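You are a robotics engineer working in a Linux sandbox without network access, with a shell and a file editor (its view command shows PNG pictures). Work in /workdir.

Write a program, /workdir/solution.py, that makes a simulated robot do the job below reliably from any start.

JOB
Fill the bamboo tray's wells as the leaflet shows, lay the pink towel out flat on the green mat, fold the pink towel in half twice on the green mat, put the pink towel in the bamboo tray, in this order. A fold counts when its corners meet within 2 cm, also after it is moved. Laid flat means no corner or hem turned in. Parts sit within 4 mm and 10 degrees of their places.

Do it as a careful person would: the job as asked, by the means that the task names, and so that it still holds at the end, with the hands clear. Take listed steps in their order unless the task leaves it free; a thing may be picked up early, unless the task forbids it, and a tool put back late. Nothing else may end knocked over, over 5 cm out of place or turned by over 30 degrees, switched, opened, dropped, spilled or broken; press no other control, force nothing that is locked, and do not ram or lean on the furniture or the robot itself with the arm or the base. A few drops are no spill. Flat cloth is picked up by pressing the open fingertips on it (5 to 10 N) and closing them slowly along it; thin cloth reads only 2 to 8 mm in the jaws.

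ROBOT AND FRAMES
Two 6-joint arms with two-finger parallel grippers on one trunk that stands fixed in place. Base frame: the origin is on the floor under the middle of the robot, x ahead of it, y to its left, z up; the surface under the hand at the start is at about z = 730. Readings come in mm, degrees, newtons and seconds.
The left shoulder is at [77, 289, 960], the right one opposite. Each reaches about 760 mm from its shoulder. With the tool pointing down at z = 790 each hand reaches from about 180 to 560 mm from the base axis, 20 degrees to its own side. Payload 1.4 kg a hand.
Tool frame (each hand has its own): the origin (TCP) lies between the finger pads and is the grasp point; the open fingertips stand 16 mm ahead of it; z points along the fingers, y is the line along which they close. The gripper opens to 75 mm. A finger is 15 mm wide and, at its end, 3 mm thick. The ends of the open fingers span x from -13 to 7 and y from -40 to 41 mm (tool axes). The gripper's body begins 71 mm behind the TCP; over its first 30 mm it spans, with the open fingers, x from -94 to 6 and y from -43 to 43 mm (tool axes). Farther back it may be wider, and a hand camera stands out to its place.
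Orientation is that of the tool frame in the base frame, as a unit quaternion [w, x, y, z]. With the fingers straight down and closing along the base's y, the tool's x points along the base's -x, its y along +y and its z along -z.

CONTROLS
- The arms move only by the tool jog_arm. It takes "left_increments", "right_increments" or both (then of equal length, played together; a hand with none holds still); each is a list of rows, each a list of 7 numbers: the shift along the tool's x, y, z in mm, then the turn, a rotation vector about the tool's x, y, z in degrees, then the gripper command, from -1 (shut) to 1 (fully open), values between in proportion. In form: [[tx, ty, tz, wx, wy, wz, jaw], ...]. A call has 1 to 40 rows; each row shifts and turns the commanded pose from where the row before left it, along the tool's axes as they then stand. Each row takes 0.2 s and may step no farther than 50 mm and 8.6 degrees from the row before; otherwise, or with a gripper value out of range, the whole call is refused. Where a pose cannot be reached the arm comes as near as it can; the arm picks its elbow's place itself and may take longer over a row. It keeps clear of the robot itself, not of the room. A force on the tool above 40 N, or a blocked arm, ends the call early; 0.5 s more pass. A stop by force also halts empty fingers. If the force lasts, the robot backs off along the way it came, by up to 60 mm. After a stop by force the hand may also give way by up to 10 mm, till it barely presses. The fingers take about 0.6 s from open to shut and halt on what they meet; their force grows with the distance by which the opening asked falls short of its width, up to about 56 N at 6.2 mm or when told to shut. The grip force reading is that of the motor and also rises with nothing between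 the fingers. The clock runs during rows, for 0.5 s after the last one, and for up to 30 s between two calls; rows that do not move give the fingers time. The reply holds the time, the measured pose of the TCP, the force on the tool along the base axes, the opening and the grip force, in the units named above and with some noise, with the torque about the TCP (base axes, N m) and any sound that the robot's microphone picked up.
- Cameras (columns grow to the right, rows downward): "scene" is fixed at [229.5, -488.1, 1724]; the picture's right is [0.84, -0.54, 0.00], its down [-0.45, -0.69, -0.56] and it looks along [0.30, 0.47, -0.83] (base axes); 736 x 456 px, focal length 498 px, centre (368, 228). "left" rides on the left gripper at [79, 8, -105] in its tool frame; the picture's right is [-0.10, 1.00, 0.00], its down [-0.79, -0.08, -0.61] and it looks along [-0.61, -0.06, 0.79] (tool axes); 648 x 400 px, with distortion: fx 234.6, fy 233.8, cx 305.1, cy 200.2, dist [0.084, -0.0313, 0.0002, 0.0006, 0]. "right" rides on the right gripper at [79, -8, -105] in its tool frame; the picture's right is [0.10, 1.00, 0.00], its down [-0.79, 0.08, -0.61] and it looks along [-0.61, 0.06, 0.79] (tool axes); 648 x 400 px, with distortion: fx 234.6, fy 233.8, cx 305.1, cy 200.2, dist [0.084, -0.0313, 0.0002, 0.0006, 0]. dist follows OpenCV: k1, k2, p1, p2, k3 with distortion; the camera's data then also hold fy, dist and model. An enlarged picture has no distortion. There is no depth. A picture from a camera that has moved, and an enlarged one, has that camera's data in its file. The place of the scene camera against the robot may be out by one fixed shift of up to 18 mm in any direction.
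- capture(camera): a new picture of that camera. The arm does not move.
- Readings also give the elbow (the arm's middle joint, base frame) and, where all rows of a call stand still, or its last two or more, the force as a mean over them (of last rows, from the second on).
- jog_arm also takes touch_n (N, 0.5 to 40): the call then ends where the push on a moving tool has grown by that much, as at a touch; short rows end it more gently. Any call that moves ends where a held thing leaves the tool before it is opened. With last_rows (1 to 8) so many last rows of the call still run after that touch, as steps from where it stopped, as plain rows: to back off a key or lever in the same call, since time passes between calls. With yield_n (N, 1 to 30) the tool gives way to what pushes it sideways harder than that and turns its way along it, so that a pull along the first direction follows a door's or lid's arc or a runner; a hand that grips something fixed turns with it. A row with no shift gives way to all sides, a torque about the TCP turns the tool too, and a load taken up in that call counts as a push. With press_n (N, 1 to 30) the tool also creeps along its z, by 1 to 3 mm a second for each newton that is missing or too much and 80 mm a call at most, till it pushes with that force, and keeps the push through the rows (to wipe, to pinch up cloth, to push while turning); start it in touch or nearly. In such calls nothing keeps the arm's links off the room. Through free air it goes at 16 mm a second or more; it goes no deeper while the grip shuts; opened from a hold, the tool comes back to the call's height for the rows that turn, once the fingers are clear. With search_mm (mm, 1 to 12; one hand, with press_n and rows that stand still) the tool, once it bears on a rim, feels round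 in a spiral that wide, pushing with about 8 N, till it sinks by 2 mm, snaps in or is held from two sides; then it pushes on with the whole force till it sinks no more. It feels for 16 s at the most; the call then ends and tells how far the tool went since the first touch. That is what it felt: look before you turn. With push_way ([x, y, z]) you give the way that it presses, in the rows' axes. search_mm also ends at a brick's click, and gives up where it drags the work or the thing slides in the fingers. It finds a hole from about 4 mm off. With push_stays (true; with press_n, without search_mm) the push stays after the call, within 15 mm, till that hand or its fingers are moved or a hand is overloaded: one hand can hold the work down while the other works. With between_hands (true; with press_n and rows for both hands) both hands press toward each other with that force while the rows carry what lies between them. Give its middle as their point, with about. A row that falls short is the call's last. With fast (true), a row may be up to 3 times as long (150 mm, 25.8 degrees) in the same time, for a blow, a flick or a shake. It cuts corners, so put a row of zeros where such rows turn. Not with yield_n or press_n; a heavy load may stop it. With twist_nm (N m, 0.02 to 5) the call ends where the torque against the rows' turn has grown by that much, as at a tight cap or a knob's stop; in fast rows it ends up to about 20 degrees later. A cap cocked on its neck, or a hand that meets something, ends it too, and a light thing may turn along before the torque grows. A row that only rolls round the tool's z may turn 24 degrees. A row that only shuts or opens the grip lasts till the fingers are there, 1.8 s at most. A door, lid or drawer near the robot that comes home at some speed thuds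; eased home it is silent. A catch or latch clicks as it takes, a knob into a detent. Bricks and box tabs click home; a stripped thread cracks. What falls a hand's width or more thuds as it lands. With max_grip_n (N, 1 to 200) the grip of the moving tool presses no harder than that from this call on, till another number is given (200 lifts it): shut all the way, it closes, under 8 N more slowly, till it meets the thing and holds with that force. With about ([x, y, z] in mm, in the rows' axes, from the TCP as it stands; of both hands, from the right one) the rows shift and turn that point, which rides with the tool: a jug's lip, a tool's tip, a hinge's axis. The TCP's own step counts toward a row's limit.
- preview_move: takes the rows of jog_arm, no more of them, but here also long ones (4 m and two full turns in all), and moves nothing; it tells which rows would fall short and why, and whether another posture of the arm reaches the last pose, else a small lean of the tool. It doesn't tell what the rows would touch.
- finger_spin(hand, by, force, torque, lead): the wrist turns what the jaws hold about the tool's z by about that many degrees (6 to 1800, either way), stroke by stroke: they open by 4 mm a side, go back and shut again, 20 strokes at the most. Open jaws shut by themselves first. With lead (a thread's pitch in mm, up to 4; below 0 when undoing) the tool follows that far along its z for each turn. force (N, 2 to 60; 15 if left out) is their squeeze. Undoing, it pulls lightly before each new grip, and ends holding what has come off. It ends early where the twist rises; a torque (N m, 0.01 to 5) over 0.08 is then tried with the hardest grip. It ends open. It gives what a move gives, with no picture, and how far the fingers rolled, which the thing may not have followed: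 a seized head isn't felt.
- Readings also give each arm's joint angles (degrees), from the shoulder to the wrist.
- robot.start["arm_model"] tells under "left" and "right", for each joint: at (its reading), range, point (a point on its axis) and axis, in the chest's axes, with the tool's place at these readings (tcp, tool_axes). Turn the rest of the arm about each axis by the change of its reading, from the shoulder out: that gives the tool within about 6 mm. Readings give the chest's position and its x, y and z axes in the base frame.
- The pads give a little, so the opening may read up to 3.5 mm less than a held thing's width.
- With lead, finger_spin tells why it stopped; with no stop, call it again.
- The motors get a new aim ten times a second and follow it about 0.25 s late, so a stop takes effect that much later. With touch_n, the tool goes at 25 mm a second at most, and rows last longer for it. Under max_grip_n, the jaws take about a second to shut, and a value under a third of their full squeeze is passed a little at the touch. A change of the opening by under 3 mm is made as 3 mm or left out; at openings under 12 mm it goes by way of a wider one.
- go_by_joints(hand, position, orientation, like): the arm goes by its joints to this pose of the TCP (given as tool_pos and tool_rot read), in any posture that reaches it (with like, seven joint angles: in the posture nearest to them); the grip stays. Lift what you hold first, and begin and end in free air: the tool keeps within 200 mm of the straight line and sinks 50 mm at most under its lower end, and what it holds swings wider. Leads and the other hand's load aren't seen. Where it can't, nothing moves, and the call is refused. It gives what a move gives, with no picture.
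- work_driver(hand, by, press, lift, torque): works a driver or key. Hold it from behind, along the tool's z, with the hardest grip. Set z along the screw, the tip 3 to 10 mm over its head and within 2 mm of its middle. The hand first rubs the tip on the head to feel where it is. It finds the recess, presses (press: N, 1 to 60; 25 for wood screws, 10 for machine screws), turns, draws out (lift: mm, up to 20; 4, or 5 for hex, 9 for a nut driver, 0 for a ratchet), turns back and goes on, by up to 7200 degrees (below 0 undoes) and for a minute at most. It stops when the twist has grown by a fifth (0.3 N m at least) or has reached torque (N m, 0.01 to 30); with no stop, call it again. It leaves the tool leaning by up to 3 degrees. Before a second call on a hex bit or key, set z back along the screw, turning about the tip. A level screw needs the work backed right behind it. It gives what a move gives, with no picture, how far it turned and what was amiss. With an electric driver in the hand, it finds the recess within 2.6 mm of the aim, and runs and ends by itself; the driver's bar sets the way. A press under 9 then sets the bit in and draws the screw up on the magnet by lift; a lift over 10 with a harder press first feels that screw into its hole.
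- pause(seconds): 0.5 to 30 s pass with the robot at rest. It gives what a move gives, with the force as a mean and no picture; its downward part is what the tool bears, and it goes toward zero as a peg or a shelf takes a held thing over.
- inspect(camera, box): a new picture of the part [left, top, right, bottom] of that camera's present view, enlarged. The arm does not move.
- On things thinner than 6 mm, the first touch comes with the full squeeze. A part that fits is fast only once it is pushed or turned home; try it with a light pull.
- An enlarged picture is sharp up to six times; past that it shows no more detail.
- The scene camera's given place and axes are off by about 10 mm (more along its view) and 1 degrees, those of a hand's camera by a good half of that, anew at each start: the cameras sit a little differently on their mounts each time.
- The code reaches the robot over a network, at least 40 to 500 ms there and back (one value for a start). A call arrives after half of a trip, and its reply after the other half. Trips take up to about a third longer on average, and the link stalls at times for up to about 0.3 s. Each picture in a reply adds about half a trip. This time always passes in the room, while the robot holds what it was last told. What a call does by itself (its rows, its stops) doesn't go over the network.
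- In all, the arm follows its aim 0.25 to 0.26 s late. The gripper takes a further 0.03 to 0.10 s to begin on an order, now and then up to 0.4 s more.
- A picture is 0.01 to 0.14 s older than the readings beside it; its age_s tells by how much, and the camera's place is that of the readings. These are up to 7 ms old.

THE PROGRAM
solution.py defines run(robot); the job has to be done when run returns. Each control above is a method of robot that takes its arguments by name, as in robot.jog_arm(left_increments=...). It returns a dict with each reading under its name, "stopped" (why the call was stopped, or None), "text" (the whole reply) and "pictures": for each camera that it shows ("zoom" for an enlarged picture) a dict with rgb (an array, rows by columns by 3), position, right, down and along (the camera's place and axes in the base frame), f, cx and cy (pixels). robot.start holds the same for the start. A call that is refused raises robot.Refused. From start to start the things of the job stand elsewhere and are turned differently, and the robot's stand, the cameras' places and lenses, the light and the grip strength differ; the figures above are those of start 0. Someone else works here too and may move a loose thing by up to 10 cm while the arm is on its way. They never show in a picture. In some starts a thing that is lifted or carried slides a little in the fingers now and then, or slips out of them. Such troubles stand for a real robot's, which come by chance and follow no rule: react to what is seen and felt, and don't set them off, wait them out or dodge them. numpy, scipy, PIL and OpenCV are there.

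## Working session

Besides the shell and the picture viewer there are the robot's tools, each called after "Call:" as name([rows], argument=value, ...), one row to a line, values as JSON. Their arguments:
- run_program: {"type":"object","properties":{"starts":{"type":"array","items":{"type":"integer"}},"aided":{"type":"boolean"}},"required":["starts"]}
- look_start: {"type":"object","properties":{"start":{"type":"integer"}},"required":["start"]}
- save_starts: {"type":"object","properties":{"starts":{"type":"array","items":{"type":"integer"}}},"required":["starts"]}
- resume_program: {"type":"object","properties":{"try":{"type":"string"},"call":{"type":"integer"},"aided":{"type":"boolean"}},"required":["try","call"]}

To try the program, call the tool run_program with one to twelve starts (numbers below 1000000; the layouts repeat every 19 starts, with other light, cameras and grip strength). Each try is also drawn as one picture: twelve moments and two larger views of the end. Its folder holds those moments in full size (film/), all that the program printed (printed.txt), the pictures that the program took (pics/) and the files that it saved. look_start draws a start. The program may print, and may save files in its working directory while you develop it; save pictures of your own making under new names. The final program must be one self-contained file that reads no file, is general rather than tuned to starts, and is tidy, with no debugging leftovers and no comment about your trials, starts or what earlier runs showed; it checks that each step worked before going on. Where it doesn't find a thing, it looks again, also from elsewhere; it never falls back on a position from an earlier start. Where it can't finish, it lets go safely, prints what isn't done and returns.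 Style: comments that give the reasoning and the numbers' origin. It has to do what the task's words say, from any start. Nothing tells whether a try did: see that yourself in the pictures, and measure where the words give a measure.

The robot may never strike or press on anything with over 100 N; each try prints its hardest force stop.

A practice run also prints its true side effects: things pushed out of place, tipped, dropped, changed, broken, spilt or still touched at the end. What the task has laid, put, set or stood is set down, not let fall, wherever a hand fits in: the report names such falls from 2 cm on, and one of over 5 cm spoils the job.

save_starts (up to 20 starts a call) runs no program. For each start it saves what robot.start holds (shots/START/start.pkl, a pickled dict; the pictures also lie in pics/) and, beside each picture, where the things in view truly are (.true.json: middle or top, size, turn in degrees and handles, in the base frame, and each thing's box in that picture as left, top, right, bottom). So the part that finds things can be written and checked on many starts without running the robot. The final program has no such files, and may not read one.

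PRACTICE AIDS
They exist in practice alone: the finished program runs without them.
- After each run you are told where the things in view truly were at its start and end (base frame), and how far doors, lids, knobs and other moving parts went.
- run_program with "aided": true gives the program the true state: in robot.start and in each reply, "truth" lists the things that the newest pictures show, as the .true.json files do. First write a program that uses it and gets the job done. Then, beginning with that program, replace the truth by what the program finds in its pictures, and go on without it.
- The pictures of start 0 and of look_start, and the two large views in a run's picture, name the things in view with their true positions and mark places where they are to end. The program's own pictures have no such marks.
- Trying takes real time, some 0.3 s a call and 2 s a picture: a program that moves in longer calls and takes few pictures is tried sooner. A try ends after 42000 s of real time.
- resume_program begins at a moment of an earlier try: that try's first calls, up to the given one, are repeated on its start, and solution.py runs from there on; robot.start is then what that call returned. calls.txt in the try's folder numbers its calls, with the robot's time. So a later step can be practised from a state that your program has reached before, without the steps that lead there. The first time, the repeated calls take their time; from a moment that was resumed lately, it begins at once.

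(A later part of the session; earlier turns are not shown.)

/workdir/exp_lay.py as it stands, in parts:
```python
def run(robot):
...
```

Call:
run_program(starts=[1,14,8,4,5,2,10,11,7,6,17,0], aided=true)

```text
start 1: the program ran to its end; ended at 889 s after 415 calls; force stops 0; side effects: none; picture: runs/103_start1/film.png
truly, at the start (base frame, mm): base coat bottle middle [385.0, -205.0, 772.0], turned -90.0 degrees; colour coat bottle middle [320.0, -155.0, 772.0], turned -90.0 degrees; gloss coat bottle middle [255.0, -105.0, 772.0], turned -90.0 degrees; nail oil bottle middle [390.0, -105.0, 772.0], turned -90.0 degrees; sanding block middle [250.0, -203.0, 772.0], turned -90.0 degrees; pink towel middle [406.0, 389.0, 754.0], its own corners [[463.0, 477.0, 733.0], [353.0, 400.0, 733.0], [303.0, 321.0, 733.0], [552.0, 417.0, 733.0]], 27% lying open; green mat top [460.0, 165.0, 730.0], turned 90.0 degrees; bamboo tray top [323.0, -155.0, 735.0], turned -90.0 degrees; bamboo tray middle [350.0, -155.0, 743.0], turned -90.0 degrees; swatch stick middle [424.0, -368.0, 748.0], turned 89.0 degrees; swatch stick middle [458.0, -368.0, 748.0], turned 90.0 degrees; leaflet middle [697.0, 117.0, 863.0], turned -89.0 degrees; swatch stick middle [491.0, -368.0, 748.0], turned 91.0 degrees
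truly, at the end (base frame, mm): base coat bottle middle [385.0, -205.0, 772.0], turned -90.0 degrees; colour coat bottle middle [320.0, -155.0, 772.0], turned -90.0 degrees; gloss coat bottle middle [255.0, -105.0, 772.0], turned -90.0 degrees; nail oil bottle middle [390.0, -105.0, 772.0], turned -90.0 degrees; sanding block middle [250.0, -203.0, 772.0], turned -90.0 degrees; pink towel middle [386.0, 202.0, 738.0], its own corners [[316.0, -27.0, 735.0], [461.0, 340.0, 733.0], [338.0, 433.0, 733.0], [558.0, 100.0, 737.0]], 60% lying open; green mat top [460.0, 165.0, 730.0], turned 90.0 degrees; bamboo tray top [323.0, -155.0, 735.0], turned -90.0 degrees; swatch stick middle [424.0, -368.0, 748.0], turned 89.0 degrees; swatch stick middle [458.0, -368.0, 748.0], turned 90.0 degrees; swatch stick middle [491.0, -368.0, 748.0], turned 91.0 degrees; stick rest middle [510.0, -370.0, 737.0], turned -90.0 degrees; swatch stick middle [529.0, -368.0, 748.0], turned 89.0 degrees; bamboo tray middle [350.0, -155.0, 743.0], turned -90.0 degrees; fan stand middle [475.0, -585.0, 762.0], turned -90.0 degrees; swatch stick middle [563.0, -368.0, 748.0], turned 90.0 degrees

start 14: the program ran to its end; ended at 890 s after 399 calls; force stops 0; side effects: none; picture: runs/103_start14/film.png
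truly, at the start (base frame, mm): base coat bottle middle [435.0, -205.0, 772.0], turned -90.0 degrees; colour coat bottle middle [370.0, -155.0, 772.0], turned -90.0 degrees; gloss coat bottle middle [305.0, -105.0, 772.0], turned -90.0 degrees; nail oil bottle middle [440.0, -105.0, 772.0], turned -90.0 degrees; sanding block middle [300.0, -203.0, 772.0], turned -90.0 degrees; pink towel middle [471.0, 362.0, 754.0], its own corners [[526.0, 454.0, 733.0], [417.0, 374.0, 733.0], [367.0, 295.0, 733.0], [621.0, 390.0, 733.0]], 28% lying open; green mat top [510.0, 165.0, 730.0], turned 90.0 degrees; bamboo tray top [373.0, -155.0, 735.0], turned -90.0 degrees; swatch stick middle [474.0, -368.0, 748.0], turned 89.0 degrees; swatch stick middle [508.0, -368.0, 748.0], turned 90.0 degrees; swatch stick middle [541.0, -368.0, 748.0], turned 91.0 degrees; stick rest middle [560.0, -370.0, 737.0], turned -90.0 degrees; swatch stick middle [579.0, -368.0, 748.0], turned 89.0 degrees; fan stand middle [525.0, -585.0, 762.0], turned -90.0 degrees; bamboo tray middle [400.0, -155.0, 743.0], turned -90.0 degrees; swatch stick middle [613.0, -368.0, 748.0], turned 90.0 degrees
truly, at the end (base frame, mm): base coat bottle middle [435.0, -205.0, 772.0], turned -90.0 degrees; colour coat bottle middle [370.0, -155.0, 772.0], turned -90.0 degrees; gloss coat bottle middle [305.0, -105.0, 772.0], turned -90.0 degrees; nail oil bottle middle [440.0, -105.0, 772.0], turned -90.0 degrees; sanding block middle [300.0, -203.0, 772.0], turned -90.0 degrees; pink towel middle [319.0, 261.0, 745.0], its own corners [[337.0, 454.0, 733.0], [326.0, 255.0, 733.0], [283.0, 34.0, 748.0], [293.0, 373.0, 738.0]], 36% lying open; green mat top [510.0, 165.0, 730.0], turned 90.0 degrees; bamboo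 tray top [373.0, -155.0, 735.0], turned -90.0 degrees; swatch stick middle [474.0, -368.0, 748.0], turned 89.0 degrees; swatch stick middle [508.0, -368.0, 748.0], turned 90.0 degrees; swatch stick middle [541.0, -368.0, 748.0], turned 91.0 degrees; bamboo tray middle [400.0, -155.0, 743.0], turned -90.0 degrees; stick rest middle [560.0, -370.0, 737.0], turned -90.0 degrees; swatch stick middle [579.0, -368.0, 748.0], turned 89.0 degrees; fan stand middle [525.0, -585.0, 762.0], turned -90.0 degrees; swatch stick middle [613.0, -368.0, 748.0], turned 90.0 degrees

start 8: the program ran to its end; ended at 1077 s after 437 calls; force stops 0; side effects: none; picture: runs/103_start8/film.png
truly, at the start (base frame, mm): base coat bottle middle [435.0, -128.0, 772.0], turned 161.0 degrees; colour coat bottle middle [504.0, -83.0, 772.0], turned 161.0 degrees; gloss coat bottle middle [572.0, -37.0, 772.0], turned 161.0 degrees; nail oil bottle middle [528.0, -165.0, 772.0], turned 161.0 degrees; sanding block middle [481.0, -1.0, 772.0], turned 161.0 degrees; pink towel middle [535.0, 327.0, 752.0], its own corners [[610.0, 407.0, 733.0], [486.0, 353.0, 734.0], [418.0, 314.0, 733.0], [691.0, 312.0, 734.0]], 29% lying open; green mat top [560.0, 115.0, 730.0], turned 90.0 degrees; bamboo tray top [503.0, -86.0, 735.0], turned 161.0 degrees; swatch stick middle [524.0, -418.0, 748.0], turned 89.0 degrees; swatch stick middle [558.0, -418.0, 748.0], turned 90.0 degrees; swatch stick middle [591.0, -418.0, 748.0], turned 91.0 degrees; stick rest middle [610.0, -420.0, 737.0], turned -90.0 degrees; swatch stick middle [629.0, -418.0, 748.0], turned 89.0 degrees; bamboo tray middle [494.0, -111.0, 743.0], turned 161.0 degrees; fan stand middle [575.0, -635.0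, 762.0], turned -90.0 degrees; swatch stick middle [663.0, -418.0, 748.0], turned 90.0 degrees
truly, at the end (base frame, mm): base coat bottle middle [435.0, -128.0, 772.0], turned 161.0 degrees; colour coat bottle middle [504.0, -83.0, 772.0], turned 161.0 degrees; gloss coat bottle middle [572.0, -37.0, 772.0], turned 161.0 degrees; nail oil bottle middle [528.0, -165.0, 772.0], turned 161.0 degrees; sanding block middle [481.0, -1.0, 772.0], turned 161.0 degrees; pink towel middle [410.0, 335.0, 740.0], its own corners [[287.0, 136.0, 733.0], [503.0, 436.0, 732.0], [295.0, 516.0, 733.0], [546.0, 192.0, 758.0]], 53% lying open; green mat top [560.0, 115.0, 730.0], turned 90.0 degrees; bamboo tray top [503.0, -86.0, 735.0], turned 161.0 degrees; swatch stick middle [524.0, -418.0, 748.0], turned 89.0 degrees; swatch stick middle [558.0, -418.0, 748.0], turned 90.0 degrees; swatch stick middle [591.0, -418.0, 748.0], turned 91.0 degrees; bamboo tray middle [494.0, -111.0, 743.0], turned 161.0 degrees; stick rest middle [610.0, -420.0, 737.0], turned -90.0 degrees; swatch stick middle [629.0, -418.0, 748.0], turned 89.0 degrees

start 4: the program ran to its end; ended at 838 s after 408 calls; force stops 0; side effects: none; picture: runs/103_start4/film.png
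truly, at the start (base frame, mm): base coat bottle middle [378.0, -283.0, 772.0], turned -175.0 degrees; colour coat bottle middle [422.0, -214.0, 772.0], turned -175.0 degrees; gloss coat bottle middle [466.0, -145.0, 772.0], turned -175.0 degrees; nail oil bottle middle [478.0, -279.0, 772.0], turned -175.0 degrees; sanding block middle [368.0, -149.0, 772.0], turned -175.0 degrees; pink towel middle [493.0, 240.0, 751.0], its own corners [[572.0, 317.0, 733.0], [453.0, 256.0, 732.0], [382.0, 179.0, 733.0], [642.0, 247.0, 733.0]], 29% lying open; green mat top [510.0, 15.0, 730.0], turned 90.0 degrees; bamboo tray top [423.0, -218.0, 735.0], turned -175.0 degrees; swatch stick middle [474.0, -518.0, 748.0], turned 89.0 degrees; swatch stick middle [508.0, -518.0, 748.0], turned 90.0 degrees; bamboo tray middle [425.0, -244.0, 743.0], turned -175.0 degrees; swatch stick middle [541.0, -518.0, 748.0], turned 91.0 degrees; stick rest middle [560.0, -520.0, 737.0], turned -90.0 degrees; swatch stick middle [579.0, -518.0, 748.0], turned 89.0 degrees; swatch stick middle [613.0, -518.0, 748.0], turned 90.0 degrees
truly, at the end (base frame, mm): base coat bottle middle [378.0, -283.0, 772.0], turned -175.0 degrees; colour coat bottle middle [422.0, -214.0, 772.0], turned -175.0 degrees; gloss coat bottle middle [466.0, -145.0, 772.0], turned -175.0 degrees; nail oil bottle middle [478.0, -279.0, 772.0], turned -175.0 degrees; sanding block middle [368.0, -149.0, 772.0], turned -175.0 degrees; pink towel middle [413.0, 185.0, 733.0], its own corners [[291.0, 398.0, 733.0], [281.0, -20.0, 733.0], [556.0, -11.0, 734.0], [560.0, 378.0, 734.0]], 97% lying open; green mat top [510.0, 15.0, 730.0], turned 90.0 degrees; bamboo tray top [423.0, -218.0, 735.0], turned -175.0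 degrees; bamboo tray middle [425.0, -244.0, 743.0], turned -175.0 degrees; swatch stick middle [474.0, -518.0, 748.0], turned 89.0 degrees; swatch stick middle [508.0, -518.0, 748.0], turned 90.0 degrees; swatch stick middle [541.0, -518.0, 748.0], turned 91.0 degrees; stick rest middle [560.0, -520.0, 737.0], turned -90.0 degrees; swatch stick middle [579.0, -518.0, 748.0], turned 89.0 degrees; swatch stick middle [613.0, -518.0, 748.0], turned 90.0 degrees

start 5: the program ran to its end; ended at 1035 s after 444 calls; force stops 0; side effects: none; picture: runs/103_start5/film.png
truly, at the start (base frame, mm): base coat bottle middle [461.0, -335.0, 772.0], turned -175.0 degrees; colour coat bottle middle [506.0, -266.0, 772.0], turned -175.0 degrees; gloss coat bottle middle [550.0, -197.0, 772.0], turned -175.0 degrees; nail oil bottle middle [561.0, -332.0, 772.0], turned -175.0 degrees; sanding block middle [452.0, -200.0, 772.0], turned -175.0 degrees; pink towel middle [548.0, 156.0, 753.0], its own corners [[587.0, 258.0, 733.0], [492.0, 160.0, 733.0], [445.0, 90.0, 733.0], [692.0, 205.0, 734.0]], 28% lying open; green mat top [560.0, -35.0, 730.0], turned 90.0 degrees; bamboo tray top [506.0, -270.0, 735.0], turned -175.0 degrees; swatch stick middle [524.0, -568.0, 748.0], turned 89.0 degrees; bamboo tray middle [508.0, -296.0, 743.0], turned -175.0 degrees; swatch stick middle [558.0, -568.0, 748.0], turned 90.0 degrees; swatch stick middle [591.0, -568.0, 748.0], turned 91.0 degrees
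truly, at the end (base frame, mm): base coat bottle middle [461.0, -335.0, 772.0], turned -175.0 degrees; colour coat bottle middle [506.0, -266.0, 772.0], turned -175.0 degrees; gloss coat bottle middle [550.0, -197.0, 772.0], turned -175.0 degrees; nail oil bottle middle [561.0, -332.0, 772.0], turned -175.0 degrees; sanding block middle [452.0, -200.0, 772.0], turned -175.0 degrees; pink towel middle [371.0, 147.0, 737.0], its own corners [[279.0, 331.0, 734.0], [294.0, -44.0, 734.0], [321.0, -49.0, 738.0], [289.0, 333.0, 741.0]], 51% lying open; green mat top [560.0, -35.0, 730.0], turned 90.0 degrees; bamboo tray top [506.0, -270.0, 735.0], turned -175.0 degrees; bamboo tray middle [508.0, -296.0, 743.0], turned -175.0 degrees; swatch stick middle [524.0, -568.0, 748.0], turned 89.0 degrees; swatch stick middle [558.0, -568.0, 748.0], turned 90.0 degrees; swatch stick middle [591.0, -568.0, 748.0], turned 91.0 degrees

start 2: the program ran to its end; ended at 1031 s after 435 calls; force stops 0; side effects: none; picture: runs/103_start2/film.png
truly, at the start (base frame, mm): base coat bottle middle [435.0, -405.0, 772.0], turned -90.0 degrees; colour coat bottle middle [370.0, -355.0, 772.0], turned -90.0 degrees; gloss coat bottle middle [305.0, -305.0, 772.0], turned -90.0 degrees; nail oil bottle middle [440.0, -305.0, 772.0], turned -90.0 degrees; sanding block middle [300.0, -403.0, 772.0], turned -90.0 degrees; pink towel middle [510.0, 143.0, 754.0], its own corners [[581.0, 228.0, 733.0], [466.0, 157.0, 733.0], [403.0, 98.0, 735.0], [661.0, 161.0, 738.0]], 28% lying open; green mat top [510.0, -35.0, 730.0], turned 90.0 degrees; bamboo tray top [373.0, -355.0, 735.0], turned -90.0 degrees; swatch stick middle [474.0, -568.0, 748.0], turned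 89.0 degrees; bamboo tray middle [400.0, -355.0, 743.0], turned -90.0 degrees; swatch stick middle [508.0, -568.0, 748.0], turned 90.0 degrees; swatch stick middle [541.0, -568.0, 748.0], turned 91.0 degrees; stick rest middle [560.0, -570.0, 737.0], turned -90.0 degrees; swatch stick middle [579.0, -568.0, 748.0], turned 89.0 degrees
truly, at the end (base frame, mm): base coat bottle middle [435.0, -405.0, 772.0], turned -90.0 degrees; colour coat bottle middle [370.0, -355.0, 772.0], turned -90.0 degrees; gloss coat bottle middle [305.0, -305.0, 772.0], turned -90.0 degrees; nail oil bottle middle [440.0, -305.0, 772.0], turned -90.0 degrees; sanding block middle [300.0, -403.0, 772.0], turned -90.0 degrees; pink towel middle [441.0, 180.0, 737.0], its own corners [[557.0, 186.0, 733.0], [271.0, 349.0, 733.0], [543.0, 361.0, 733.0], [525.0, -40.0, 733.0]], 64% lying open; green mat top [510.0, -35.0, 730.0], turned 90.0 degrees; bamboo tray top [373.0, -355.0, 735.0], turned -90.0 degrees; bamboo tray middle [400.0, -355.0, 743.0], turned -90.0 degrees; swatch stick middle [474.0, -568.0, 748.0], turned 89.0 degrees; swatch stick middle [508.0, -568.0, 748.0], turned 90.0 degrees; swatch stick middle [541.0, -568.0, 748.0], turned 91.0 degrees; stick rest middle [560.0, -570.0, 737.0], turned -90.0 degrees; swatch stick middle [579.0, -568.0, 748.0], turned 89.0 degrees

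start 10: the program ran to its end; ended at 976 s after 508 calls; force stops 1, the hardest at 63 N; side effects: none; picture: runs/103_start10/film.png
truly, at the start (base frame, mm): base coat bottle middle [385.0, -305.0, 772.0], turned -90.0 degrees; colour coat bottle middle [320.0, -255.0, 772.0], turned -90.0 degrees; gloss coat bottle middle [255.0, -205.0, 772.0], turned -90.0 degrees; nail oil bottle middle [390.0, -205.0, 772.0], turned -90.0 degrees; sanding block middle [250.0, -303.0, 772.0], turned -90.0 degrees; pink towel middle [464.0, 267.0, 753.0], its own corners [[515.0, 359.0, 733.0], [412.0, 275.0, 733.0], [356.0, 193.0, 733.0], [628.0, 304.0, 733.0]], 31% lying open; green mat top [460.0, 65.0, 730.0], turned 90.0 degrees; bamboo tray top [323.0, -255.0, 735.0], turned -90.0 degrees; bamboo tray middle [350.0, -255.0, 743.0], turned -90.0 degrees; leaflet middle [680.0, 59.0, 863.0], turned -105.0 degrees; swatch stick middle [424.0, -468.0, 748.0], turned 89.0 degrees; swatch stick middle [458.0, -468.0, 748.0], turned 90.0 degrees; swatch stick middle [491.0, -468.0, 748.0], turned 91.0 degrees
truly, at the end (base frame, mm): base coat bottle middle [385.0, -305.0, 772.0], turned -90.0 degrees; colour coat bottle middle [320.0, -255.0, 772.0], turned -90.0 degrees; gloss coat bottle middle [255.0, -205.0, 772.0], turned -90.0 degrees; nail oil bottle middle [390.0, -205.0, 772.0], turned -90.0 degrees; sanding block middle [250.0, -303.0, 772.0], turned -90.0 degrees; pink towel middle [354.0, 131.0, 738.0], its own corners [[508.0, 242.0, 738.0], [239.0, -38.0, 767.0], [477.0, 35.0, 738.0], [254.0, 345.0, 733.0]], 58% lying open; green mat top [460.0, 65.0, 730.0], turned 90.0 degrees; bamboo tray top [323.0, -255.0, 735.0],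 turned -90.0 degrees; swatch stick middle [424.0, -468.0, 748.0], turned 89.0 degrees; bamboo tray middle [350.0, -255.0, 743.0], turned -90.0 degrees; swatch stick middle [458.0, -468.0, 748.0], turned 90.0 degrees; swatch stick middle [491.0, -468.0, 748.0], turned 91.0 degrees; stick rest middle [510.0, -470.0, 737.0], turned -90.0 degrees; swatch stick middle [529.0, -468.0, 748.0], turned 89.0 degrees; swatch stick middle [563.0, -468.0, 748.0], turned 90.0 degrees; swatch stick middle [596.0, -468.0, 748.0], turned 91.0 degrees

start 11: the program ran to its end; ended at 1029 s after 482 calls; force stops 0; side effects: none; picture: runs/103_start11/film.png
truly, at the start (base frame, mm): base coat bottle middle [435.0, -255.0, 772.0], turned -90.0 degrees; colour coat bottle middle [370.0, -205.0, 772.0], turned -90.0 degrees; gloss coat bottle middle [305.0, -155.0, 772.0], turned -90.0 degrees; nail oil bottle middle [440.0, -155.0, 772.0], turned -90.0 degrees; sanding block middle [300.0, -253.0, 772.0], turned -90.0 degrees; pink towel middle [481.0, 290.0, 751.0], its own corners [[549.0, 379.0, 733.0], [456.0, 305.0, 733.0], [372.0, 226.0, 734.0], [632.0, 308.0, 739.0]], 30% lying open; green mat top [510.0, 115.0, 730.0], turned 90.0 degrees; bamboo tray top [373.0, -205.0, 735.0], turned -90.0 degrees; bamboo tray middle [400.0, -205.0, 743.0], turned -90.0 degrees
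truly, at the end (base frame, mm): base coat bottle middle [435.0, -255.0, 772.0], turned -90.0 degrees; colour coat bottle middle [370.0, -205.0, 772.0], turned -90.0 degrees; gloss coat bottle middle [305.0, -155.0, 772.0], turned -90.0 degrees; nail oil bottle middle [440.0, -155.0, 772.0], turned -90.0 degrees; sanding block middle [300.0, -253.0, 772.0], turned -90.0 degrees; pink towel middle [356.0, 166.0, 737.0], its own corners [[524.0, 252.0, 735.0], [251.0, -32.0, 741.0], [482.0, 79.0, 736.0], [285.0, 391.0, 733.0]], 60% lying open; green mat top [510.0, 115.0, 730.0], turned 90.0 degrees; bamboo tray top [373.0, -205.0, 735.0], turned -90.0 degrees; swatch stick middle [474.0, -418.0, 748.0], turned 89.0 degrees; swatch stick middle [508.0, -418.0, 748.0], turned 90.0 degrees; bamboo tray middle [400.0, -205.0, 743.0], turned -90.0 degrees; swatch stick middle [541.0, -418.0, 748.0], turned 91.0 degrees; stick rest middle [560.0, -420.0, 737.0], turned -90.0 degrees; swatch stick middle [579.0, -418.0, 748.0], turned 89.0 degrees; swatch stick middle [613.0, -418.0, 748.0], turned 90.0 degrees; fan stand middle [525.0, -635.0, 762.0], turned -90.0 degrees

start 7: the program ran to its end; ended at 946 s after 443 calls; force stops 0; side effects: none; picture: runs/103_start7/film.png
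truly, at the start (base frame, mm): base coat bottle middle [501.0, -246.0, 772.0], turned -76.0 degrees; colour coat bottle middle [426.0, -213.0, 772.0], turned -76.0 degrees; gloss coat bottle middle [351.0, -181.0, 772.0], turned -76.0 degrees; nail oil bottle middle [481.0, -148.0, 772.0], turned -76.0 degrees; sanding block middle [370.0, -277.0, 772.0], turned -76.0 degrees; pink towel middle [501.0, 299.0, 754.0], its own corners [[580.0, 365.0, 733.0], [453.0, 321.0, 733.0], [381.0, 274.0, 733.0], [647.0, 277.0, 737.0]], 26% lying open; green mat top [560.0, 65.0, 730.0], turned 90.0 degrees; bamboo tray top [429.0, -213.0, 735.0], turned -76.0 degrees; swatch stick middle [524.0, -468.0, 748.0], turned 89.0 degrees; swatch stick middle [558.0, -468.0, 748.0], turned 90.0 degrees; swatch stick middle [591.0, -468.0, 748.0], turned 91.0 degrees; bamboo tray middle [455.0, -206.0, 743.0], turned -76.0 degrees; stick rest middle [610.0, -470.0, 737.0], turned -90.0 degrees; swatch stick middle [629.0, -468.0, 748.0], turned 89.0 degrees; fan stand middle [575.0, -685.0, 762.0], turned -90.0 degrees
truly, at the end (base frame, mm): base coat bottle middle [501.0, -246.0, 772.0], turned -76.0 degrees; colour coat bottle middle [426.0, -213.0, 772.0], turned -76.0 degrees; gloss coat bottle middle [351.0, -181.0, 772.0], turned -76.0 degrees; nail oil bottle middle [481.0, -148.0, 772.0], turned -76.0 degrees; sanding block middle [370.0, -277.0, 772.0], turned -76.0 degrees; pink towel middle [395.0, 178.0, 738.0], its own corners [[457.0, 44.0, 733.0], [301.0, 392.0, 735.0], [554.0, 279.0, 733.0], [290.0, -20.0, 751.0]], 57% lying open; green mat top [560.0, 65.0, 730.0], turned 90.0 degrees; bamboo tray top [429.0, -213.0, 735.0], turned -76.0 degrees; swatch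 stick middle [524.0, -468.0, 748.0], turned 89.0 degrees; swatch stick middle [558.0, -468.0, 748.0], turned 90.0 degrees; bamboo tray middle [455.0, -206.0, 743.0], turned -76.0 degrees; swatch stick middle [591.0, -468.0, 748.0], turned 91.0 degrees; stick rest middle [610.0, -470.0, 737.0], turned -90.0 degrees; swatch stick middle [629.0, -468.0, 748.0], turned 89.0 degrees

start 6: the program ran to its end; ended at 937 s after 424 calls; force stops 0; side effects: none; picture: runs/103_start6/film.png
truly, at the start (base frame, mm): base coat bottle middle [535.0, -405.0, 772.0], turned -90.0 degrees; colour coat bottle middle [470.0, -355.0, 772.0], turned -90.0 degrees; gloss coat bottle middle [405.0, -305.0, 772.0], turned -90.0 degrees; nail oil bottle middle [540.0, -305.0, 772.0], turned -90.0 degrees; sanding block middle [400.0, -403.0, 772.0], turned -90.0 degrees; pink towel middle [584.0, 148.0, 753.0], its own corners [[656.0, 228.0, 733.0], [540.0, 166.0, 733.0], [472.0, 119.0, 733.0], [735.0, 155.0, 733.0]], 28% lying open; green mat top [610.0, -35.0, 730.0], turned 90.0 degrees; bamboo tray top [473.0, -355.0, 735.0], turned -90.0 degrees; bamboo tray middle [500.0, -355.0, 743.0], turned -90.0 degrees; swatch stick middle [574.0, -568.0, 748.0], turned 89.0 degrees; swatch stick middle [608.0, -568.0, 748.0], turned 90.0 degrees
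truly, at the end (base frame, mm): base coat bottle middle [535.0, -405.0, 772.0], turned -90.0 degrees; colour coat bottle middle [470.0, -355.0, 772.0], turned -90.0 degrees; gloss coat bottle middle [405.0, -305.0, 772.0], turned -90.0 degrees; nail oil bottle middle [540.0, -305.0, 772.0], turned -90.0 degrees; sanding block middle [400.0, -403.0, 772.0], turned -90.0 degrees; pink towel middle [445.0, 86.0, 746.0], its own corners [[462.0, 162.0, 768.0], [384.0, 4.0, 733.0], [367.0, -69.0, 733.0], [523.0, 217.0, 733.0]], 31% lying open; green mat top [610.0, -35.0, 730.0], turned 90.0 degrees; bamboo tray top [473.0, -355.0, 735.0], turned -90.0 degrees; bamboo tray middle [500.0, -355.0, 743.0], turned -90.0 degrees; swatch stick middle [574.0, -568.0, 748.0], turned 89.0 degrees

start 17: the program ran to its end; ended at 880 s after 408 calls; force stops 0; side effects: none; picture: runs/103_start17/film.png
truly, at the start (base frame, mm): base coat bottle middle [485.0, -355.0, 772.0], turned -90.0 degrees; colour coat bottle middle [420.0, -305.0, 772.0], turned -90.0 degrees; gloss coat bottle middle [355.0, -255.0, 772.0], turned -90.0 degrees; nail oil bottle middle [490.0, -255.0, 772.0], turned -90.0 degrees; sanding block middle [350.0, -353.0, 772.0], turned -90.0 degrees; pink towel middle [507.0, 227.0, 752.0], its own corners [[587.0, 304.0, 733.0], [468.0, 242.0, 732.0], [396.0, 168.0, 733.0], [655.0, 241.0, 733.0]], 28% lying open; green mat top [560.0, 15.0, 730.0], turned 90.0 degrees; bamboo tray top [423.0, -305.0, 735.0], turned -90.0 degrees; swatch stick middle [524.0, -518.0, 748.0], turned 89.0 degrees; bamboo tray middle [450.0, -305.0, 743.0], turned -90.0 degrees; swatch stick middle [558.0, -518.0, 748.0], turned 90.0 degrees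; swatch stick middle [591.0, -518.0, 748.0], turned 91.0 degrees; stick rest middle [610.0, -520.0, 737.0], turned -90.0 degrees; swatch stick middle [629.0, -518.0, 748.0], turned 89.0 degrees
truly, at the end (base frame, mm): base coat bottle middle [485.0, -355.0, 772.0], turned -90.0 degrees; colour coat bottle middle [420.0, -305.0, 772.0], turned -90.0 degrees; gloss coat bottle middle [355.0, -255.0, 772.0], turned -90.0 degrees; nail oil bottle middle [490.0, -255.0, 772.0], turned -90.0 degrees; sanding block middle [350.0, -353.0, 772.0], turned -90.0 degrees; pink towel middle [390.0, 134.0, 736.0], its own corners [[395.0, -96.0, 734.0], [556.0, 284.0, 733.0], [291.0, 350.0, 733.0], [422.0, -20.0, 733.0]], 70% lying open; green mat top [560.0, 15.0, 730.0], turned 90.0 degrees; bamboo tray top [423.0, -305.0, 735.0], turned -90.0 degrees; bamboo tray middle [450.0, -305.0, 743.0], turned -90.0 degrees; swatch stick middle [524.0, -518.0, 748.0], turned 89.0 degrees; swatch stick middle [558.0, -518.0, 748.0], turned 90.0 degrees; swatch stick middle [591.0, -518.0, 748.0], turned 91.0 degrees

start 0: the program ran to its end; ended at 1143 s after 492 calls; force stops 0; side effects: none; picture: runs/103_start0/film.png
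truly, at the start (base frame, mm): base coat bottle middle [485.0, -305.0, 772.0], turned -90.0 degrees; colour coat bottle middle [420.0, -255.0, 772.0], turned -90.0 degrees; gloss coat bottle middle [355.0, -205.0, 772.0], turned -90.0 degrees; nail oil bottle middle [490.0, -205.0, 772.0], turned -90.0 degrees; sanding block middle [350.0, -303.0, 772.0], turned -90.0 degrees; pink towel middle [453.0, 241.0, 753.0], its own corners [[498.0, 336.0, 733.0], [398.0, 247.0, 733.0], [350.0, 171.0, 733.0], [616.0, 284.0, 733.0]], 30% lying open; green mat top [560.0, 65.0, 730.0], turned 90.0 degrees; bamboo tray top [424.0, -255.0, 735.0], turned -90.0 degrees; swatch stick middle [524.0, -468.0, 748.0], turned 89.0 degrees; swatch stick middle [558.0, -468.0, 748.0], turned 90.0 degrees; bamboo tray middle [450.0, -255.0, 743.0], turned -90.0 degrees; swatch stick middle [592.0, -468.0, 748.0], turned 91.0 degrees
truly, at the end (base frame, mm): base coat bottle middle [485.0, -305.0, 772.0], turned -90.0 degrees; colour coat bottle middle [420.0, -255.0, 772.0], turned -90.0 degrees; gloss coat bottle middle [355.0, -205.0, 772.0], turned -90.0 degrees; nail oil bottle middle [490.0, -205.0, 772.0], turned -90.0 degrees; sanding block middle [350.0, -303.0, 772.0], turned -90.0 degrees; pink towel middle [434.0, 147.0, 733.0], its own corners [[577.0, -50.0, 733.0], [577.0, 347.0, 733.0], [307.0, 355.0, 740.0], [306.0, -61.0, 736.0]], 97% lying open; green mat top [560.0, 65.0, 730.0], turned 90.0 degrees; bamboo tray top [424.0, -255.0, 735.0], turned -90.0 degrees; swatch stick middle [524.0, -468.0, 748.0], turned 89.0 degrees; bamboo tray middle [450.0, -255.0, 743.0], turned -90.0 degrees; swatch stick middle [558.0, -468.0, 748.0], turned 90.0 degrees; swatch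 stick middle [592.0, -468.0, 748.0], turned 91.0 degrees; stick rest middle [610.0, -470.0, 737.0], turned -90.0 degrees; swatch stick middle [629.0, -468.0, 748.0], turned 89.0 degrees
```

```bash
cd /workdir; python qs.py 103; ./lg 103_start10 'stopped|TROUBLE' 330 | head -5
```

```text
3_0 35 H0: 47 O 76 I 113* |drop 31 H65: 35 H-65: 42 H0: 50 I 60 I 62 I 62 H65: 41 I 88 Oslip 63 H0: 37 I 64 O
3_1 31 T 59 66 O 115* |drop 109* |drop 32 H65: 53 I 60 H0: 40 H65: 44 H-65: 45 O 53 H0: 48 H0: 52 H0: 42 I 63
3_10 36 T 55 O 107 H0: 54 O 79 H0: 55 O 76 H65: 74 H65: 56 H0: 56 H-65: 59 H0: 57 O 75 H0: 50 H0: 57 57 I
3_11 35 H0: 54 I 66 I 67 I 68 H0: 54 O 75 O 79 I 116 O 116* |drop 22 H0: 39 H-65: 43 H0: 39 H0: 49 H0: 47 I
3_14 32 T 61 H0: 52 H-65: 41 H-65: 44 O 76 O 77 O 76 H0: 45 H0: 43 H0: 53 H-65: 53 O 63 H-65: 41 Islip 42 H0: 43 H0:
3_17 33 H65: 40 H0: 51 O 79 I 112* |drop 23 H0: 56 I 51 I 54 H0: 51 H0: 39 O 48 H0: 41 H0: 47 H0: 51 H0: 61 I
3_2 36 T 65 H65: 45 O 87 I 114* |drop 111 O 117* |drop 25 H-65: 58 H0: 44 O 60 O 61 O 62 H0: 54 H0: 52 I 74 O
3_4 34 T 59 H0: 45 H-65: 48 H-65: 55 H0: 43 H-65: 48 H65: 42 O 71 H65: 72 O 74 O 76 H-65: 49 H0: 40 I 64 65 O
3_5 33 T 54 O 116* |fold |F 62 O 60 I 57 H65: 57 H65: 47 O 72 O 74 I 75 H-65: 75 O 74 I 113* |fold |F 60 O 61 I
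3_6 33 T 55 O 112* |fold |F 62 I 65 O 72 I 111* |drop 25 H0: 46 I 75 I 86 I 87 O 115* |drop 24 H65: 44 H65: 48 Islip
3_7 30 H-65: 44 H0: 53 H0: 53 H0: 46 O 64 H0: 56 H-65: 59 H0: 41 O 54 O 55 O 55 H65: 34 H65: 66 H0: 52 H0: 57 I
3_8 35 T 39 H0: 43 I 74 O 95 H65: 88 H0: 46 H0: 51 H0: 41 H0: 40 H-65: 47 O 55 H65: 48 H-65: 43 H65: 50 O 73 I
#67 114s   jog 32  l [524.4, 311.1, 761.4] F[2.5, -0.8, -1.5] w2.5 g59.7 r [515.4, -20.2, 761.3] F[-2.0, -0.4, 6.6] w3.9 g54.2 ['stops so far: 1, the hardest at 63 N', 'stopped in row 28 (right hand): the force on the tool passed its limit at 63 N (the readings are from after the stop); the commanded pose is now the measured one
#226 436s   jog 6  l [426.5, 370.2, 797.3] F[0.0, -0.2, -1.4] w0.0 g46.3 ['stops so far: 1, the hardest at 63 N', 'stopped in row 6 (left hand): the held thing left the tool; the commanded pose is now the measured one']
```

```bash
cd /workdir && cat > cm.py <<'E'
"""cm.py cols scale run:sel ... -> v/b.png"""
import subprocess,cv2,numpy as np,sys
ims=[]
for a in sys.argv[3:]:
    r,sel=a.split(':')
    if '-' in sel: lo,hi=map(int,sel.split('-')); sel=','.join(map(str,range(lo,hi+1)))
    subprocess.run(['python','cv.py',r,sys.argv[1],sys.argv[2],sel]); ims.append(cv2.imread('v/b.png'))
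w=max(i.shape[1] for i in ims)
cv2.imwrite('v/b.png',np.vstack([np.pad(i,((0,0),(0,w-i.shape[1]),(0,0))) for i in ims]))
E
python cm.py 8 0.36 103_start14:1-16 103_start4:1-16 103_start7:1-16 103_start8:1-8; for s in 14 2 4 8 1; do ./lg 103_start$s 'PAIR|TOW |SHEET|shut|SPREAD|RIM' 130 | sed -n 2,5p; done
```

```text
#28 34s TOW left [405.8 287.4 730. ] [293.3  48.2 730. ] 23.6
#36 48s PINCH left shut [ 4.4 -1.4  4. ] w 5.0  c2[-25.  -2.  11.] c1[54. 53.  3.]
#45 70s SHEET 0 area 61 L [263. 387.] W [204. 241.] gaps [ 6. 14. 12. 10.] wav 22.4 mid [421. 210.] dir 38
#45 70s PAIR 9.1 [606.8 209.9 735. ] [288.6  24.3 735. ] True [inf, 0.0]
#28 34s TOW right [420.  62. 730.] [ 287.8 -146.2  730. ] 117.7
#38 55s PINCH right shut [4.7 2.9 6.5] w 8.4  c2[11. 12.  4.] c1[ 39. -81.   3.]
#47 80s SHEET 0 area 65 L [229. 407.] W [248. 246.] gaps [ 5. 33. 14.  9.] wav 25.1 mid [420.  -7.] dir 38
#55 95s PINCH left shut [-0.2 -2.3  2.9] w 3.6  c0[-12.   1.  15.]
#28 32s TOW left [402.1 256.8 730. ] [299.3  25.5 730. ] -12.0
#41 50s PINCH left shut [ 4.8  2.1 12.5] w 3.0  c1[39.  6.  2.] c2[-18. -82.   3.]
#50 68s SHEET 0 area 59 L [248. 331.] W [205. 162.] gaps [ 1. 13.  6.  5.] wav 32.8 mid [395. 155.] dir 48
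#59 83s PINCH left shut [-1.5 -3.4  6.7] w 4.0  c0[-21.   1.  13.] c1[  29. -156.    3.]
#28 42s TOW left [462.5 371.8 730. ] [325.4  50.  730. ] -5.5
#37 65s PINCH left shut [ 6.  -3.4  9.1] w 7.1  c1[27. -1.  2.] c2[-46. -58.   4.]
#48 91s SHEET 0 area 39 L [242. 254.] W [153. 199.] gaps [ 7.  3.  8. 35.] wav 24.5 mid [402. 177.] dir 59
#58 114s PINCH left shut [ 1.8 -2.5  4.3] w 0.0  c3[27.  4.  3.] c0[-34. 149.   3.]
#28 37s TOW left [316. 326. 730.] [298.  60. 730.] 19.1
#38 55s PINCH left shut [3.8 5.6 6. ] w 6.0  c2[-27.  -1.   9.] c1[44. 53.  3.]
#47 73s SHEET 0 area 59 L [200. 341.] W [206. 212.] gaps [6. 2. 2. 1.] wav 52.4 mid [383. 252.] dir 50
#47 73s PAIR 6.8 [552.4 290.4 735. ] [290.7  31.3 735. ] True [5.0, 6.0]
```

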